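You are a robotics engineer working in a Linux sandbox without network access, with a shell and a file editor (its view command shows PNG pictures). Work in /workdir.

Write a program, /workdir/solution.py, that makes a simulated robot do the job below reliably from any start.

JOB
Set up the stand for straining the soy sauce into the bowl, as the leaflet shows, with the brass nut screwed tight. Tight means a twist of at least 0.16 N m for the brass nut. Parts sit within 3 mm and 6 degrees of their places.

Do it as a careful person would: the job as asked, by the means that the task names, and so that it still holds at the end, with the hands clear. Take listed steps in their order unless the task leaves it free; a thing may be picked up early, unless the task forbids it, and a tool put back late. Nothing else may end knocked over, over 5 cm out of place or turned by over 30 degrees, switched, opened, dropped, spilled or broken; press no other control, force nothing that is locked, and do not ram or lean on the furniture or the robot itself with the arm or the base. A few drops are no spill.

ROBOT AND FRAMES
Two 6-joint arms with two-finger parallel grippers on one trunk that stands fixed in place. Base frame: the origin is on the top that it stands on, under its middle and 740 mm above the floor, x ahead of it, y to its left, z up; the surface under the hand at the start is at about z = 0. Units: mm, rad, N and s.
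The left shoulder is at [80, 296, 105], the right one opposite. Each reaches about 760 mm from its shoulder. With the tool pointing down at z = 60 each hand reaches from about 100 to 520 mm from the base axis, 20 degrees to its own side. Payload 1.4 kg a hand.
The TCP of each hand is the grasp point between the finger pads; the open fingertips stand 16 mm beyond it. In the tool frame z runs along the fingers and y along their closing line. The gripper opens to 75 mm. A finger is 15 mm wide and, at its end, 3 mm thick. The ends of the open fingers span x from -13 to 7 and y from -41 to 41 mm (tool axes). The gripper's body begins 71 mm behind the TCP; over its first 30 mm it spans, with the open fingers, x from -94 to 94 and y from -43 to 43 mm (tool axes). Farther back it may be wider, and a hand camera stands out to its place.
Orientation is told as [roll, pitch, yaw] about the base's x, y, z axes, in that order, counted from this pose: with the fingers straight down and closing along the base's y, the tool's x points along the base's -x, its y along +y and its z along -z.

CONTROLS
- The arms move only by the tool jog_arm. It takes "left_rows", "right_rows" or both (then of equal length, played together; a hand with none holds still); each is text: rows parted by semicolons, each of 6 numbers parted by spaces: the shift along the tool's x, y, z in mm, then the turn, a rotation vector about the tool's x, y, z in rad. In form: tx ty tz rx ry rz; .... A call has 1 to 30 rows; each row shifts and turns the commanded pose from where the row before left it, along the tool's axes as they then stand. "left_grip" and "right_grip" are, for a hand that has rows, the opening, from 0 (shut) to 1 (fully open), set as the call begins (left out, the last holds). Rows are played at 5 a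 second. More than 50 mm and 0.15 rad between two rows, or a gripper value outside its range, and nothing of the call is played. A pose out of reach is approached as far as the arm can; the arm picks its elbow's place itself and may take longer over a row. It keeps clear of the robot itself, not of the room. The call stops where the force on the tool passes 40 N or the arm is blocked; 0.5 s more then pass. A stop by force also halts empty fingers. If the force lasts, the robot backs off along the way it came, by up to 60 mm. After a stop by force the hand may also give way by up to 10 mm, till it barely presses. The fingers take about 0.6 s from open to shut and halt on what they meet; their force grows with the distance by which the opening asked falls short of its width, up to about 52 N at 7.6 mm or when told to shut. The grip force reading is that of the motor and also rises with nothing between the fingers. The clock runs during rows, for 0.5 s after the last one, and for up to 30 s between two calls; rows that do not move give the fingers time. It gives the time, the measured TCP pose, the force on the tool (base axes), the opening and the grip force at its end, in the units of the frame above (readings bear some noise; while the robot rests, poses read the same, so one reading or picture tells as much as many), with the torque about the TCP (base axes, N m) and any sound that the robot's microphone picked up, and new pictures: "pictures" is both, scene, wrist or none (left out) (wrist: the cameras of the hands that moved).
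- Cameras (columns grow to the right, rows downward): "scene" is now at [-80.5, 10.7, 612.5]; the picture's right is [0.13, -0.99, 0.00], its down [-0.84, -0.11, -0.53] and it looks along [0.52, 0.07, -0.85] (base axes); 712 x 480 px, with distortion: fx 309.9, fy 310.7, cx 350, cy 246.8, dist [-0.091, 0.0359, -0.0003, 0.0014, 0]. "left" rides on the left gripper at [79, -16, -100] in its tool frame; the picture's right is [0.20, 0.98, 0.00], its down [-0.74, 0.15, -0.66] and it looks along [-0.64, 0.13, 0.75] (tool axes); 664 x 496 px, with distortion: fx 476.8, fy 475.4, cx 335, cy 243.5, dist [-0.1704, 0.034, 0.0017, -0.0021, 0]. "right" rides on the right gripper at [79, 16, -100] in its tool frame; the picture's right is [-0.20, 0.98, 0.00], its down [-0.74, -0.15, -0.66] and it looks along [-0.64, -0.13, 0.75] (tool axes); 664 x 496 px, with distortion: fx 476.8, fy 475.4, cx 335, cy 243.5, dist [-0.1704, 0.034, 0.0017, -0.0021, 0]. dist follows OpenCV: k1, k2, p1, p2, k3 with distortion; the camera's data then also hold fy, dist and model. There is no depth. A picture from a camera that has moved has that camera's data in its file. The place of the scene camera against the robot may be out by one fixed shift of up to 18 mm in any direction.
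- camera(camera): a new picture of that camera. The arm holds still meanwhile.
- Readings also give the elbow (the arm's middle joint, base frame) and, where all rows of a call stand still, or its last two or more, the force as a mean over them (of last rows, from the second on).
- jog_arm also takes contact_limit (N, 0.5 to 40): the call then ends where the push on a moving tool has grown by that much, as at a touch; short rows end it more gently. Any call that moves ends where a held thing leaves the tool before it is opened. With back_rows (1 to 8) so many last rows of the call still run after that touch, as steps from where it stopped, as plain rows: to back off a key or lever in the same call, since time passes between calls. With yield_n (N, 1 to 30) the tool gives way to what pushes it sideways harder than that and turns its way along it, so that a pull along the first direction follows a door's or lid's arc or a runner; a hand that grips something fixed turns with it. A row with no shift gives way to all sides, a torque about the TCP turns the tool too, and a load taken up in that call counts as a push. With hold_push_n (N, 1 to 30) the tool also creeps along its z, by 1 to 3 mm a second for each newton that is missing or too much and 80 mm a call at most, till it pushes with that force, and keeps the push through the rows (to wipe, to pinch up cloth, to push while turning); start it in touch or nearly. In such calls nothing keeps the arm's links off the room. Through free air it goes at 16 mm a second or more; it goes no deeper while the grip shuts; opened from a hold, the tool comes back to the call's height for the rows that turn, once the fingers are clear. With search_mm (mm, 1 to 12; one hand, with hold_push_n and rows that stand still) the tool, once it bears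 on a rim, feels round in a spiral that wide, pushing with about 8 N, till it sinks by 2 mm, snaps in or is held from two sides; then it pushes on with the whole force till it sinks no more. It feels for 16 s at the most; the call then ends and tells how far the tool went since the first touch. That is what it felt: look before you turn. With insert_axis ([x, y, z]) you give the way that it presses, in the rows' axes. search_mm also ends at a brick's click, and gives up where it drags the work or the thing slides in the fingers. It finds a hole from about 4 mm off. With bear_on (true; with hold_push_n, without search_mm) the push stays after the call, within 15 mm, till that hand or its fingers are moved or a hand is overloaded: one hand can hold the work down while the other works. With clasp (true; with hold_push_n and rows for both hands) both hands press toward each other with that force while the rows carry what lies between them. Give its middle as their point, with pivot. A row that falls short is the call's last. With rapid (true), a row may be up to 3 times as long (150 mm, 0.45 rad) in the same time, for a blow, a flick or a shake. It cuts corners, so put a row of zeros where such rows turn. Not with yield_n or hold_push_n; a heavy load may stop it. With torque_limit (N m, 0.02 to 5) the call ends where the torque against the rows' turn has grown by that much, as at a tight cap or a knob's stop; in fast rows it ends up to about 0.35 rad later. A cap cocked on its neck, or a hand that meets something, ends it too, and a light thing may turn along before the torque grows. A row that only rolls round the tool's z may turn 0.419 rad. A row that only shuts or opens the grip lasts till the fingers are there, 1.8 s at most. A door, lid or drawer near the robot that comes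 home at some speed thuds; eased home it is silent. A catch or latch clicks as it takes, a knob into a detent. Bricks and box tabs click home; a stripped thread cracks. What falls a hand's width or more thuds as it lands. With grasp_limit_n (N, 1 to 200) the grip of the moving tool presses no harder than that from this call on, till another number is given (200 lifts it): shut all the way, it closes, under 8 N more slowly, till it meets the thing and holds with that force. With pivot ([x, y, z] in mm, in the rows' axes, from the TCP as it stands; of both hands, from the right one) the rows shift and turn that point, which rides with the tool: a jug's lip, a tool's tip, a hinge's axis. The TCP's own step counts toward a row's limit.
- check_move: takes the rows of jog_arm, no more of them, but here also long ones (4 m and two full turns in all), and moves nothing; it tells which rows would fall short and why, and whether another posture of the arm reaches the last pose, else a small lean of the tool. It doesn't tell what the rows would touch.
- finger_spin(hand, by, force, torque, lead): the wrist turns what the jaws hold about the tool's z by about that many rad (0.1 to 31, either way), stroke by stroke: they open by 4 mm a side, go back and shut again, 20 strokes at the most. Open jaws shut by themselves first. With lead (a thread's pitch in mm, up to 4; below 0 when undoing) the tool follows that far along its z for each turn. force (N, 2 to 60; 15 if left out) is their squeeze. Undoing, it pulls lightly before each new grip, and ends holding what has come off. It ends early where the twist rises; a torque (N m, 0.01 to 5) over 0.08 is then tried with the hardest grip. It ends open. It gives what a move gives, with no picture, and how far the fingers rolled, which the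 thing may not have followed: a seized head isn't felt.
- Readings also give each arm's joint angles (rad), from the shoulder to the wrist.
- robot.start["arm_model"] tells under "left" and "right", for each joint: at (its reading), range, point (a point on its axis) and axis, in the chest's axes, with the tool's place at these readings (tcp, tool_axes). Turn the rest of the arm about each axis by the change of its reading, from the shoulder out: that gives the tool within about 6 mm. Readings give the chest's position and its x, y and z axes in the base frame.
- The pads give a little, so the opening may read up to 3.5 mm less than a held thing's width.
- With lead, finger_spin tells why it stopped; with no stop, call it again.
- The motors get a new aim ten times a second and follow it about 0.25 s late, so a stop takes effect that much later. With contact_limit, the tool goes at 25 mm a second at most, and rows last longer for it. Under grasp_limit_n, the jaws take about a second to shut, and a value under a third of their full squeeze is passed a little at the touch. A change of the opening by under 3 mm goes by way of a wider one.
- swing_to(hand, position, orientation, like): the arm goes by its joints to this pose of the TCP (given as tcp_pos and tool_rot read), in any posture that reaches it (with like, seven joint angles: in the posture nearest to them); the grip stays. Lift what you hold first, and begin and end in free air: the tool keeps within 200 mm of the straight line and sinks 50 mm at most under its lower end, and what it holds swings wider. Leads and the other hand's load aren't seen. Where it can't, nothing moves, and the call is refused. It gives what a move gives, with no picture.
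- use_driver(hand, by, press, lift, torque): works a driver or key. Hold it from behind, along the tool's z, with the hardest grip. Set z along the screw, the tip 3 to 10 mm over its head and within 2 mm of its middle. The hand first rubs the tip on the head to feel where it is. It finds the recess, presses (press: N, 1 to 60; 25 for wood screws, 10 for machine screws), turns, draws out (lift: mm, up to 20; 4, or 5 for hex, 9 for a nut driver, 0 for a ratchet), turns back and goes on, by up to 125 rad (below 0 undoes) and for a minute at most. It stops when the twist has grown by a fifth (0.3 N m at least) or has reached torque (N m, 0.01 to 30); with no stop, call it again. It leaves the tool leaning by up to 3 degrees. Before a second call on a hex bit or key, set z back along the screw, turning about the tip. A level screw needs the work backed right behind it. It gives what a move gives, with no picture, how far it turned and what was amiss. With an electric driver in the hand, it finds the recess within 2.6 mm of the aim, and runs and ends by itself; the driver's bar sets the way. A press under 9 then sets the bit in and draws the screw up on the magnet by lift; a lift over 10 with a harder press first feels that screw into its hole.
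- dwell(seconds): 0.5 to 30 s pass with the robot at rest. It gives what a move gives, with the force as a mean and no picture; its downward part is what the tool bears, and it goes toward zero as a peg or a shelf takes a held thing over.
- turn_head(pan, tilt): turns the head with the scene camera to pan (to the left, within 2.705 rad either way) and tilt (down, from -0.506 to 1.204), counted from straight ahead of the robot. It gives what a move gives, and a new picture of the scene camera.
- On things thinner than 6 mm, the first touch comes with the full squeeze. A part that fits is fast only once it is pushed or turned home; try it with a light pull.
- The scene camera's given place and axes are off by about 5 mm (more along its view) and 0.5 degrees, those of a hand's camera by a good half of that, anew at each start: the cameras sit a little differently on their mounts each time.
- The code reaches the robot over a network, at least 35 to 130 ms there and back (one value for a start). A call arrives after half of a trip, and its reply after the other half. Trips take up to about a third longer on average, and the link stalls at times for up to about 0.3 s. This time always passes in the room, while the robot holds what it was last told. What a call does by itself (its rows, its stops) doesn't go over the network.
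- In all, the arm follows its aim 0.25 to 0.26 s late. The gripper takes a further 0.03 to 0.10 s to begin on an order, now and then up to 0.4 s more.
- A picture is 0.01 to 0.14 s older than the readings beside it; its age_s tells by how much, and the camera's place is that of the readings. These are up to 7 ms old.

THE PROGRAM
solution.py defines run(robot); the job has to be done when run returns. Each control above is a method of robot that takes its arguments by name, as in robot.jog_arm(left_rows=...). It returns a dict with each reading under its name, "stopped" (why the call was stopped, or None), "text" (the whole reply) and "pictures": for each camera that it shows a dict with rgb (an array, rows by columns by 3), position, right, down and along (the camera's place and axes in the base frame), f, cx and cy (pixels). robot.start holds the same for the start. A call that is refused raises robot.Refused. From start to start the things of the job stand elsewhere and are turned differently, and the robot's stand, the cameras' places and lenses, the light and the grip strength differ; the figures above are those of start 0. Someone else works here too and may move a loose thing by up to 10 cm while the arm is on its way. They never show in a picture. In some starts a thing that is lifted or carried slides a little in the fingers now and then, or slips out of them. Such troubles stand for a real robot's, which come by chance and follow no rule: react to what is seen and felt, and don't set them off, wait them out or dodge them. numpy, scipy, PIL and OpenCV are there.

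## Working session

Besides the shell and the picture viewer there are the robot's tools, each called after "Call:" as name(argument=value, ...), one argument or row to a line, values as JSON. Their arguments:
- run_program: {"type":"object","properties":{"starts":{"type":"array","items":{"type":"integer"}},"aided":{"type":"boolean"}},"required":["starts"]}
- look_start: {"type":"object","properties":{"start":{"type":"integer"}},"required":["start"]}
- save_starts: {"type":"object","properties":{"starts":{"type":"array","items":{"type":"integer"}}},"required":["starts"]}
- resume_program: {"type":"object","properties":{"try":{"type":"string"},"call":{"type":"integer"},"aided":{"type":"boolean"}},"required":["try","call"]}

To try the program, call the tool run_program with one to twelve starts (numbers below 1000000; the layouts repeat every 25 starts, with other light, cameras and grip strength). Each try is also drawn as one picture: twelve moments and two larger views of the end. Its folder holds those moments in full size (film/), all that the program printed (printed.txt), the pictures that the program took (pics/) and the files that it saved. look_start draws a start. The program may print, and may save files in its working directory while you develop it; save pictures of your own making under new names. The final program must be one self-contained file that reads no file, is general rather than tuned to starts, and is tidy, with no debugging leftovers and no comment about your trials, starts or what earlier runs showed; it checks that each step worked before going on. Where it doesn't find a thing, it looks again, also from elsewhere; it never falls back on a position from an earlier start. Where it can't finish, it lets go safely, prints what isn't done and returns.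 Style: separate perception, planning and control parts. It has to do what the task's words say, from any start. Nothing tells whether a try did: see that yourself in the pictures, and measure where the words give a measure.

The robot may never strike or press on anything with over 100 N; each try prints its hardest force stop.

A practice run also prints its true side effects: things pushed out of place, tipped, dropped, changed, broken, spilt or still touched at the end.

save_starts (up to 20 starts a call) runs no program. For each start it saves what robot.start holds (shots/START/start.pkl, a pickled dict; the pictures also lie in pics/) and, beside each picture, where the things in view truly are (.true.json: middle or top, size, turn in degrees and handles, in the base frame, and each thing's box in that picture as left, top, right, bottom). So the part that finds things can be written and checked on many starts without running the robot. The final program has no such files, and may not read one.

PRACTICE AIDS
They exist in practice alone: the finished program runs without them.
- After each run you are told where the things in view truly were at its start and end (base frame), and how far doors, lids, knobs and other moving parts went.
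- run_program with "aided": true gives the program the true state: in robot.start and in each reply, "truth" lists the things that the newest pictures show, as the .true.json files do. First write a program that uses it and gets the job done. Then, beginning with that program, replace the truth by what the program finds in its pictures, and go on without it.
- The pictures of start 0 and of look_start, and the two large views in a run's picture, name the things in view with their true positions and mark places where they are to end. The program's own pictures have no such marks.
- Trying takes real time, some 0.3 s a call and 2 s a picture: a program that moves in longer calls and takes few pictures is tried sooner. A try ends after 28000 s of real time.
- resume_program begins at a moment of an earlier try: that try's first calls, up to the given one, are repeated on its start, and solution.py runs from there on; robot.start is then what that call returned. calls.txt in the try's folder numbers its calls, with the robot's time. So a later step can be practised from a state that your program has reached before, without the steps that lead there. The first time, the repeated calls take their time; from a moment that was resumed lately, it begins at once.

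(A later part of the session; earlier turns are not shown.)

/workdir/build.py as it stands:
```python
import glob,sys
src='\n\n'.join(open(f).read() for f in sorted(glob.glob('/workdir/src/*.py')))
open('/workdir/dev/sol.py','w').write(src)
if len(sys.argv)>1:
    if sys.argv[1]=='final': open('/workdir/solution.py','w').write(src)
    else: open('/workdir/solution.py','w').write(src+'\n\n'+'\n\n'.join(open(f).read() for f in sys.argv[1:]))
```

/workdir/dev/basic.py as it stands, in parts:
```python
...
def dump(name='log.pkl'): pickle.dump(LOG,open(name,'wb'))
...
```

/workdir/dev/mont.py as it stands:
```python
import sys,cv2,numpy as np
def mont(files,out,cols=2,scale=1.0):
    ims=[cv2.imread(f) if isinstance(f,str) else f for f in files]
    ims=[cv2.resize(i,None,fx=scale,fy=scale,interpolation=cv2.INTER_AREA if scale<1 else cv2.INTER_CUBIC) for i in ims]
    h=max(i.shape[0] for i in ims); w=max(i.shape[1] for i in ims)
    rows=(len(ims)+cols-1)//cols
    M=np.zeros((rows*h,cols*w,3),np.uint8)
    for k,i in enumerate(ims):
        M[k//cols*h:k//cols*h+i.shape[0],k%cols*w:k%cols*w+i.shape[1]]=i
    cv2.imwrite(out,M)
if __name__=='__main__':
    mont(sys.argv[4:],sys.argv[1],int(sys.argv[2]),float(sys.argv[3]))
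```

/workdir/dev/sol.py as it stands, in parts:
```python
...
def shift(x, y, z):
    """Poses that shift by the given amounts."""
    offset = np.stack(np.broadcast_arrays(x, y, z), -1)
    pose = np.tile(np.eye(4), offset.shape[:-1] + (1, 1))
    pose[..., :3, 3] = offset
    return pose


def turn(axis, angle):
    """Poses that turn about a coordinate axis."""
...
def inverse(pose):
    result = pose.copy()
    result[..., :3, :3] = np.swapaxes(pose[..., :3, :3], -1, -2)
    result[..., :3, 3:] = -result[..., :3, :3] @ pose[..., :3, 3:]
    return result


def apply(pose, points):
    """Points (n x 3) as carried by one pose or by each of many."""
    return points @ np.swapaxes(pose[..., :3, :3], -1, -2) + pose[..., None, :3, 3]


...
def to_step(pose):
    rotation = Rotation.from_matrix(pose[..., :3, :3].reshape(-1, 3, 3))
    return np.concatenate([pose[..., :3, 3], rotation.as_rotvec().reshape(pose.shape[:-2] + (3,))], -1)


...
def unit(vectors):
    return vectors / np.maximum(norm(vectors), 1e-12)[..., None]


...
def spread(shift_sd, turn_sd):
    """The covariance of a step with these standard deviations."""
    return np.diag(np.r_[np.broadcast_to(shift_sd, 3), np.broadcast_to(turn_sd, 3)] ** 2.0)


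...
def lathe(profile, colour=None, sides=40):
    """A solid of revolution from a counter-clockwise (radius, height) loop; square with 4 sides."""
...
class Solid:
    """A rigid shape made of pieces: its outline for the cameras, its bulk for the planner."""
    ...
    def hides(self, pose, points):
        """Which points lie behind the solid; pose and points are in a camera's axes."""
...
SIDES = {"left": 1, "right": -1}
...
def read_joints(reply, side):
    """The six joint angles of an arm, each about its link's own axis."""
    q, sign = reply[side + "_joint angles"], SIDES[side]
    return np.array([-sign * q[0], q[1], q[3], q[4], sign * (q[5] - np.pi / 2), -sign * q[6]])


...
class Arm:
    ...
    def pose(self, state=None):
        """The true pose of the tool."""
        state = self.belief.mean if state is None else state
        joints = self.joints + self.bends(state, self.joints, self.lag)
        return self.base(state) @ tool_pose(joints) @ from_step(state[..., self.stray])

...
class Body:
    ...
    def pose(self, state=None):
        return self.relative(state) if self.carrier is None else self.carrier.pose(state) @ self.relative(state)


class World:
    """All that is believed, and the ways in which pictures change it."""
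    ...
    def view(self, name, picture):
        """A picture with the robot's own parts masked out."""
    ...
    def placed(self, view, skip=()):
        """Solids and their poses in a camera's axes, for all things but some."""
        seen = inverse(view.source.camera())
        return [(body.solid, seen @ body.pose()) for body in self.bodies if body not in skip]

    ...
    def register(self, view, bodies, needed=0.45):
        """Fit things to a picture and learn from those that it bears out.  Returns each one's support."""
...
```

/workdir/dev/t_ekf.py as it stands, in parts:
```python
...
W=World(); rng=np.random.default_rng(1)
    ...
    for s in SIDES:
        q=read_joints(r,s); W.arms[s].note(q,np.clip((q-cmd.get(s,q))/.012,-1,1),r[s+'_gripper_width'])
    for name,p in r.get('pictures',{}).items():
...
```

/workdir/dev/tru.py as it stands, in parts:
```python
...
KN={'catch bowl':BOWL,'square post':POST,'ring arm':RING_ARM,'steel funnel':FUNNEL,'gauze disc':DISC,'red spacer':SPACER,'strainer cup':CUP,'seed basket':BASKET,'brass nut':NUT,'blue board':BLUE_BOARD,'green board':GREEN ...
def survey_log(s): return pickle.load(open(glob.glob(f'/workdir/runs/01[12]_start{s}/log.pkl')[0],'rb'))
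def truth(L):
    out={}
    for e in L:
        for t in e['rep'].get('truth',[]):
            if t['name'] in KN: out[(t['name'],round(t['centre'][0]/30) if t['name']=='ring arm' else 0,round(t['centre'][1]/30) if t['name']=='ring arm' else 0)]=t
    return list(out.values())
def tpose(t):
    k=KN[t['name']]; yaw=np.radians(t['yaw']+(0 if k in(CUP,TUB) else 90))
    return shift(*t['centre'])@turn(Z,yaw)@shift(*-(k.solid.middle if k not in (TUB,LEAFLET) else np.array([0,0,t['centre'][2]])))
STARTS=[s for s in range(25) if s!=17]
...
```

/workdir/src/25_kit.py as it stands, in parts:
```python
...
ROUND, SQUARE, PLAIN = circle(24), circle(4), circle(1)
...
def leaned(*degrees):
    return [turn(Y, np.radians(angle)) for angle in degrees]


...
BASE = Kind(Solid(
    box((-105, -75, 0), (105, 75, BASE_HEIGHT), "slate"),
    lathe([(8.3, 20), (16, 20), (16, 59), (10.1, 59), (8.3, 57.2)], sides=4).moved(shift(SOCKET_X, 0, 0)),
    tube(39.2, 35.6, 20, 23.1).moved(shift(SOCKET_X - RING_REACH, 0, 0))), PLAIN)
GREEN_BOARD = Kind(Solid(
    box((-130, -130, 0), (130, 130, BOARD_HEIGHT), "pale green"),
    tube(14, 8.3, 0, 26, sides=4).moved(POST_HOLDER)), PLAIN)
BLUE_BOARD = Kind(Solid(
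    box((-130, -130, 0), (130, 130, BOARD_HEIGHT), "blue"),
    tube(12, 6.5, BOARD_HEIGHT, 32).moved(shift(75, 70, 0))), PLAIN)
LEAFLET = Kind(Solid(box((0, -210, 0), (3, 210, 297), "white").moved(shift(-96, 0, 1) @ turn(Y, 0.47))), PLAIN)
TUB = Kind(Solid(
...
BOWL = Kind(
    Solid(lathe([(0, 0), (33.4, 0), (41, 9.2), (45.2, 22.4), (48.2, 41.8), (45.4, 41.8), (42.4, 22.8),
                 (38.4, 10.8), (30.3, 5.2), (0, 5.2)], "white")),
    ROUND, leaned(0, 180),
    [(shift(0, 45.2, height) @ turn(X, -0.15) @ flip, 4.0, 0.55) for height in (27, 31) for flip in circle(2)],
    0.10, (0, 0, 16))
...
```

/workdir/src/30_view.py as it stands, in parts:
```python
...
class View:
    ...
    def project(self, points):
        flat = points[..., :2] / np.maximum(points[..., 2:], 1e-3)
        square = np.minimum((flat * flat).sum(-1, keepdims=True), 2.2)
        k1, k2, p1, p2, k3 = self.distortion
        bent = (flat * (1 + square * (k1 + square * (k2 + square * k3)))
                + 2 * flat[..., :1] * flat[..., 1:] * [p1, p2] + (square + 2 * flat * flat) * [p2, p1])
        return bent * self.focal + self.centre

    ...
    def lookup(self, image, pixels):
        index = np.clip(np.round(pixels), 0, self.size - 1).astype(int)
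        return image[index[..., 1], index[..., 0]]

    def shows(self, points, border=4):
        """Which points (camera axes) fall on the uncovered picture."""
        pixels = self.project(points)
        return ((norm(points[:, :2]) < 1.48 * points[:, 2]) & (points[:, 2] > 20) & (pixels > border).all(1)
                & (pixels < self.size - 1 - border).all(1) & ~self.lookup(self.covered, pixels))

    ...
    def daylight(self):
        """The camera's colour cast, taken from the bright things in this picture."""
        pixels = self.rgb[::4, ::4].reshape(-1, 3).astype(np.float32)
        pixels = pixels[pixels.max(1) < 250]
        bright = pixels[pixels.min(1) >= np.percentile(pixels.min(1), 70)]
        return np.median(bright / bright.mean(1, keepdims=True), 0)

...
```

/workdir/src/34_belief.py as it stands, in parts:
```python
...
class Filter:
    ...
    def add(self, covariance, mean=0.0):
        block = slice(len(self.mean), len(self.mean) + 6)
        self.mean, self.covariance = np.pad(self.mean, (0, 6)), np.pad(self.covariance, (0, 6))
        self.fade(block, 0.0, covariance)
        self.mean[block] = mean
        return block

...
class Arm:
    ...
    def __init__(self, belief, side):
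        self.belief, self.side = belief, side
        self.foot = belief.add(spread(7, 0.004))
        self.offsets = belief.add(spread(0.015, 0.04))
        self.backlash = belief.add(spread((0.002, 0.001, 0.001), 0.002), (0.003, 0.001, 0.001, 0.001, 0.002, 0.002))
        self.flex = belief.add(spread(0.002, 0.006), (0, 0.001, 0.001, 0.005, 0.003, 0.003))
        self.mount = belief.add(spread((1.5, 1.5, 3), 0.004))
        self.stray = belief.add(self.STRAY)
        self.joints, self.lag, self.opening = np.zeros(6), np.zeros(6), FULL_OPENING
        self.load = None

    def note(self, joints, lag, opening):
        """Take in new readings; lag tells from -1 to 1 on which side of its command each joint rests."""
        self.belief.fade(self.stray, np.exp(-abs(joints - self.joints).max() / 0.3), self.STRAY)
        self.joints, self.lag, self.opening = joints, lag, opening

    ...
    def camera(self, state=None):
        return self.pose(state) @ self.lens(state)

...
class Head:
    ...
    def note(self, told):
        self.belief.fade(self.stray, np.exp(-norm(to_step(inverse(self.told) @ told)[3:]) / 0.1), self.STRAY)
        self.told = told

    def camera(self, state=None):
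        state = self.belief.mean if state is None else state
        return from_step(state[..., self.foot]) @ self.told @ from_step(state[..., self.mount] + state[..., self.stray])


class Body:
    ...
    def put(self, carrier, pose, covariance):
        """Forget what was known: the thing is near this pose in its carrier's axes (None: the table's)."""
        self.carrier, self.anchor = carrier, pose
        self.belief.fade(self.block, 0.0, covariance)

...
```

View /workdir/view/m1.png

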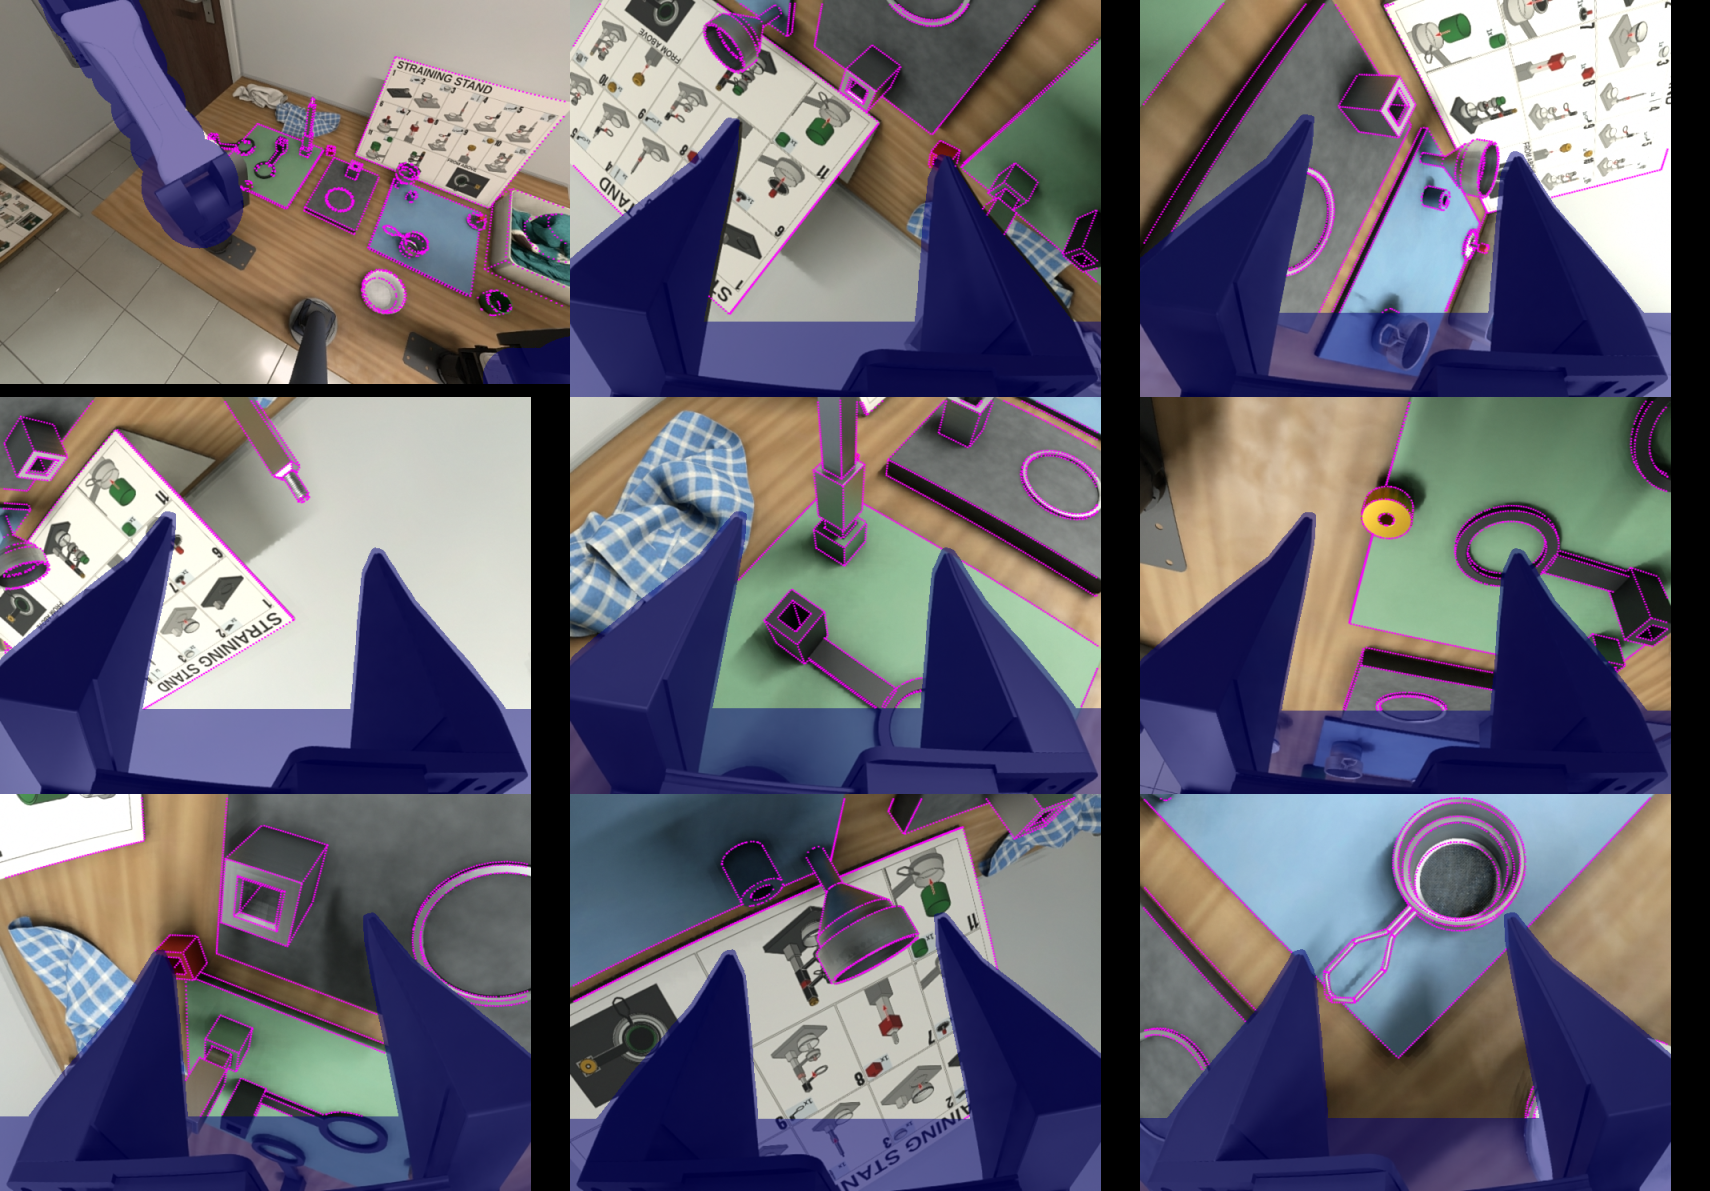

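```bash
cd /workdir/dev; cat >> t_ekf.py <<'E'
b=[b for b in W.bodies if b.kind is LEAFLET][0]; print(to_step(inverse(shift(1.5,0.3,0)@b.true)@b.pose()@shift(-96,0,1)@turn(Y,.47)))
pickle.dump(W,open('/tmp/W.pkl','wb')) if 0 else None
E
python3 t_ekf.py | tail -1; python3 - <<'E'
import pickle,cv2
from mont import mont
ims=pickle.load(open('/tmp/ims.pkl','rb')); L=pickle.load(open('/workdir/runs/008_start0/log.pkl','rb'))
raw=[p['rgb'][...,::-1] for e in L for p in e['rep'].get('pictures',{}).values()]
mont([ims[k] for k in (56,57,58)]+[raw[k] for k in (56,57,58)],'../view/m1.png',3,.9)
E
```

```text
[-97.01   -0.528   6.237  -0.001   0.519  -0.004]
```

View /workdir/view/m1.png

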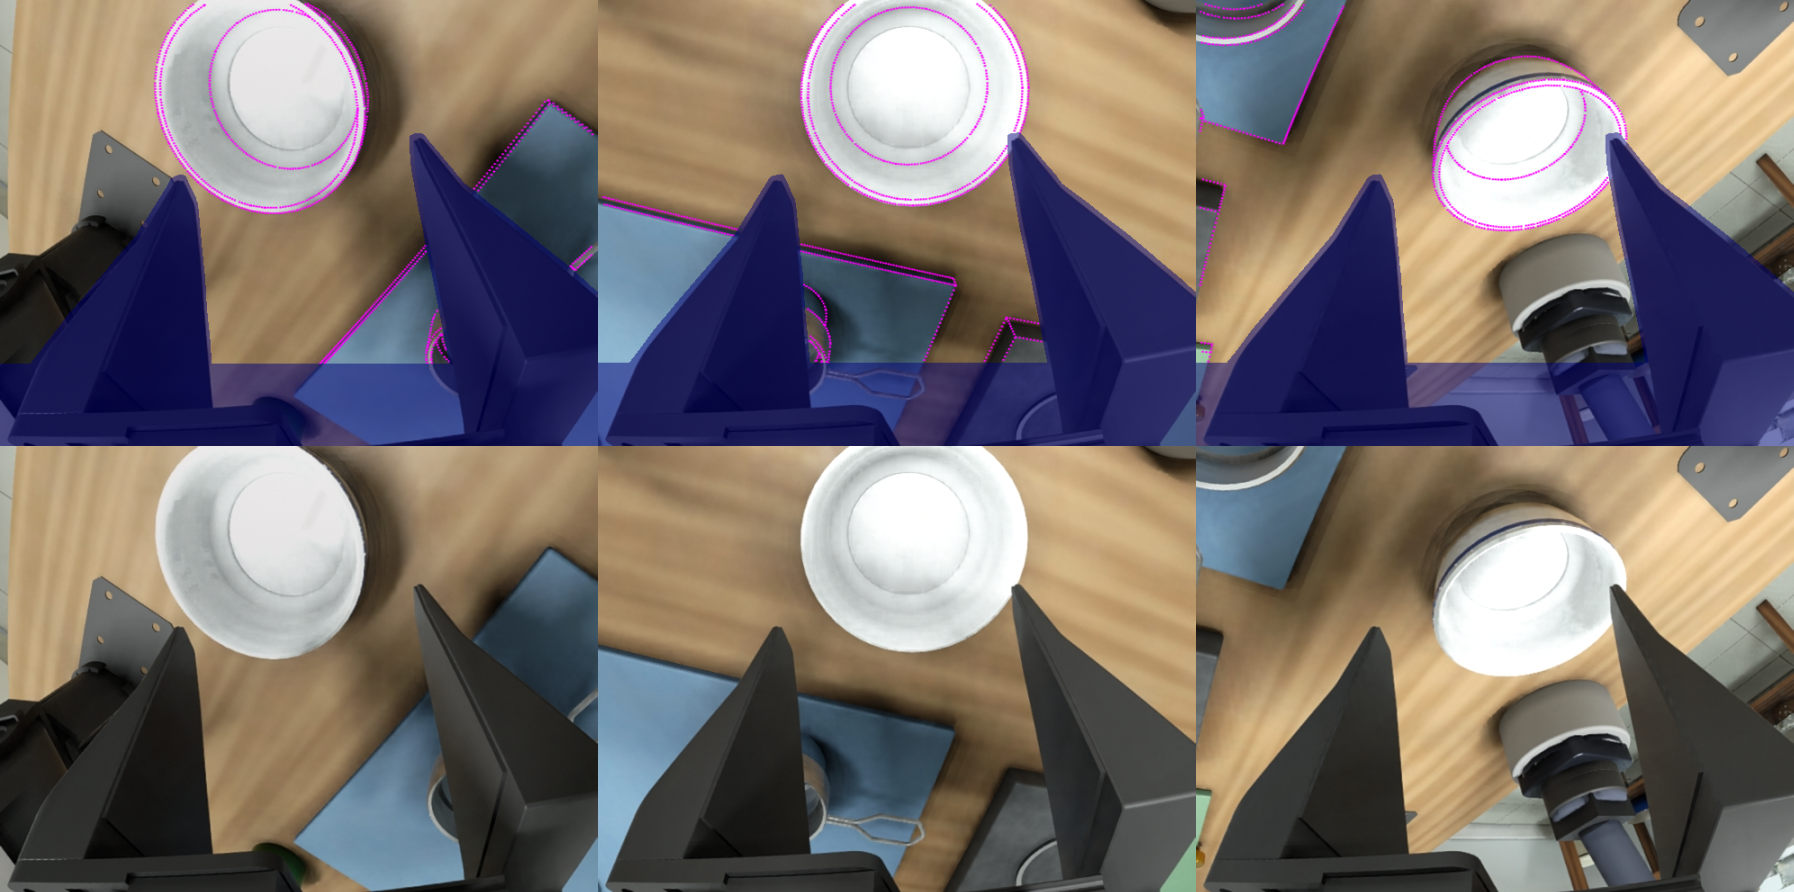

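```bash
cd /workdir; python3 - <<'E'
s=open('src/25_kit.py').read()
old=s[s.index('    Solid(lathe([(0, 0), (33.4'):s.index('    ROUND, leaned(0, 180),\n    [(shift')]
new='''    Solid(lathe([(0, 0), (33.4, 0), (41, 9.2), (45.2, 22.4), (48.2, 40.6), (48, 41.3), (47.5, 41.8), (46.6, 41.9),
                 (45.8, 41.5), (45.3, 40.7), (42.4, 22.8), (38.4, 11.2), (32, 6.8), (30.5, 5.2), (0, 5.2)], "white")),
'''
s=s.replace(old,new).replace('shift(-96, 0, 1) @ turn(Y, 0.47)','shift(-97, 0, 6) @ turn(Y, 0.52)')
open('src/25_kit.py','w').write(s)
s=open('src/34_belief.py').read()
s=s.replace('spread(7, 0.004)','spread(7, 0.012)').replace('spread((0.002, 0.001, 0.001), 0.002), (0.003, 0.001, 0.001, 0.001, 0.002, 0.002))','spread(0.001, 0.001), (0.0047, 0.0009, 0.0005, 0.0008, 0.003, 0.003))').replace('spread(0.002, 0.006), (0, 0.001, 0.001, 0.005, 0.003, 0.003))','spread(0.001, 0.003), (0, 0.0007, 0.001, 0.0075, 0.006, 0.003))')
open('src/34_belief.py','w').write(s)
E
python3 build.py; cd dev; cat > t_col.py <<'E'
from tru import *
import collections
S=collections.defaultdict(list); ims=[]
for s in STARTS:
    L=survey_log(s); W=World()
    for t in truth(L):
        k=KN[t['name']]; b=W.add(k); b.name=t['name']; b.true=tpose(t)
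        b.put(None,b.true,spread((1,1,.3),(.002,.002,.01)))
    for e in L[4:7]:
        r=e['rep']
        for sd in SIDES: W.arms[sd].note(read_joints(r,sd),np.zeros(6),r[sd+'_gripper_width'])
        v=W.view('scene',r['pictures']['scene']); W.register(v,[b for b in W.bodies if b.kind in(BASE,GREEN_BOARD,BLUE_BOARD,LEAFLET)])
        wh=v.daylight(); bal=cv2.GaussianBlur(v.rgb.astype(np.float32),(0,0),.6)/wh; lev=bal.mean(2); F=np.dstack([bal/(lev+6)[...,None],lev/np.percentile(lev[~v.covered],60)])
        C=inverse(v.source.camera()); pl=W.placed(v)
        for b in W.bodies:
            P,N,c,_=b.solid.patches; T=C@b.pose(); Xc=apply(T,P); k=v.shows(Xc)&(((N@T[:3,:3].T)*unit(Xc)).sum(1)<-.3)
            for s2,M in pl: k[k]=~s2.hides(M,Xc[k])
            for col in set(c): S[b.name,col].append(v.lookup(F,v.project(Xc[k&(c==col)])))
        P=np.c_[np.random.uniform(120,200,200),np.random.uniform(-200,200,200),np.zeros(200)]; Xc=apply(C,P); S['table',''].append(v.lookup(F,v.project(Xc[v.shows(Xc)])))
        if e is L[5]: ims.append(v.rgb[60:330,90:620,::-1])
for k,a in S.items():
    a=np.vstack(a); r,g,b,l=a.T; pc=lambda x:' '.join(f'{y:5.2f}' for y in np.percentile(x,[10,30,50,70,90]))
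    print(f'{k[0][-14:]:14}{k[1][:6]:7}','r-g',pc(r-g),'g-b',pc(g-b),'rng',pc(np.ptp(a[:,:3],axis=1)),'l',pc(l))
mont(ims[:12],'../view/m1.png',3,1.15); mont(ims[12:],'../view/m2.png',3,1.15)
E
python3 t_col.py
```

```text
catch bowl    white   r-g -0.16 -0.02 -0.01 -0.01 -0.00 g-b -0.17 -0.04 -0.03 -0.02 -0.02 rng  0.02  0.03  0.04  0.06  0.34 l  0.68  1.17  1.33  1.45  1.60
square post   steel   r-g -0.31 -0.23 -0.11 -0.02  0.06 g-b  0.04  0.17  0.22  0.24  0.27 rng  0.11  0.21  0.25  0.28  0.34 l  0.45  0.51  0.57  0.61  0.69
ring arm      black   r-g -0.27 -0.18 -0.10 -0.03  0.16 g-b -0.02  0.04  0.10  0.16  0.24 rng  0.05  0.11  0.17  0.24  0.37 l  0.12  0.18  0.23  0.29  0.41
steel funnel  steel   r-g -0.11 -0.04 -0.02  0.01  0.08 g-b -0.12 -0.04 -0.01  0.01  0.10 rng  0.02  0.04  0.07  0.14  0.38 l  0.28  0.35  0.44  0.55  0.73
gauze disc    red     r-g  0.44  0.74  0.92  1.05  1.23 g-b -0.05  0.01  0.04  0.07  0.11 rng  0.46  0.77  0.96  1.11  1.30 l  0.32  0.41  0.55  0.71  0.84
gauze disc    steel   r-g -0.09 -0.05 -0.01  0.04  0.17 g-b -0.09 -0.04 -0.01  0.03  0.10 rng  0.03  0.07  0.11  0.16  0.31 l  0.35  0.46  0.60  0.75  0.98
red spacer    red     r-g  0.72  1.05  1.25  1.46  1.71 g-b  0.08  0.11  0.15  0.19  0.26 rng  0.94  1.20  1.41  1.62  1.85 l  0.22  0.32  0.39  0.51  0.67
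strainer cup  steel   r-g -0.10 -0.03  0.00  0.05  0.25 g-b -0.10 -0.03 -0.00  0.07  0.29 rng  0.02  0.05  0.10  0.23  0.54 l  0.30  0.39  0.48  0.59  0.93
seed basket   green   r-g -1.23 -1.00 -0.75 -0.56 -0.26 g-b  0.23  0.48  0.64  0.86  1.07 rng  0.50  0.65  0.78  1.00  1.23 l  0.09  0.18  0.25  0.33  0.51
brass nut     yellow  r-g  0.13  0.31  0.34  0.42  0.59 g-b  0.50  0.69  0.77  0.81  0.87 rng  0.74  1.03  1.11  1.19  1.41 l  0.30  0.40  0.51  0.61  0.76
blue board    blue    r-g -0.23 -0.22 -0.21 -0.20 -0.16 g-b -0.24 -0.23 -0.22 -0.21 -0.17 rng  0.33  0.41  0.43  0.44  0.46 l  0.67  0.86  0.93  1.00  1.08
green board   pale g  r-g -0.29 -0.28 -0.27 -0.26 -0.22 g-b  0.19  0.20  0.21  0.22  0.23 rng  0.24  0.26  0.27  0.28  0.29 l  0.62  0.73  0.81  0.87  0.93
washing tub   teal    r-g -0.62 -0.52 -0.48 -0.42 -0.12 g-b -0.05 -0.04 -0.03 -0.00  0.03 rng  0.12  0.45  0.52  0.55  0.63 l  0.31  0.58  0.76  0.88  1.02
slate base    slate   r-g -0.05 -0.03 -0.03 -0.02  0.04 g-b -0.04 -0.03 -0.02 -0.01  0.05 rng  0.02  0.04  0.05  0.07  0.13 l  0.40  0.50  0.55  0.60  0.66
 stand leafletwhite   r-g -0.00  0.02  0.02  0.02  0.03 g-b  0.00  0.01  0.02  0.02  0.04 rng  0.02  0.03  0.04  0.05  0.06 l  0.60  1.28  1.44  1.56  1.69
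table                 r-g  0.21  0.23  0.24  0.25  0.27 g-b  0.22  0.23  0.24  0.25  0.27 rng  0.43  0.46  0.48  0.50  0.53 l  0.67  0.79  0.86  0.91  0.99
```

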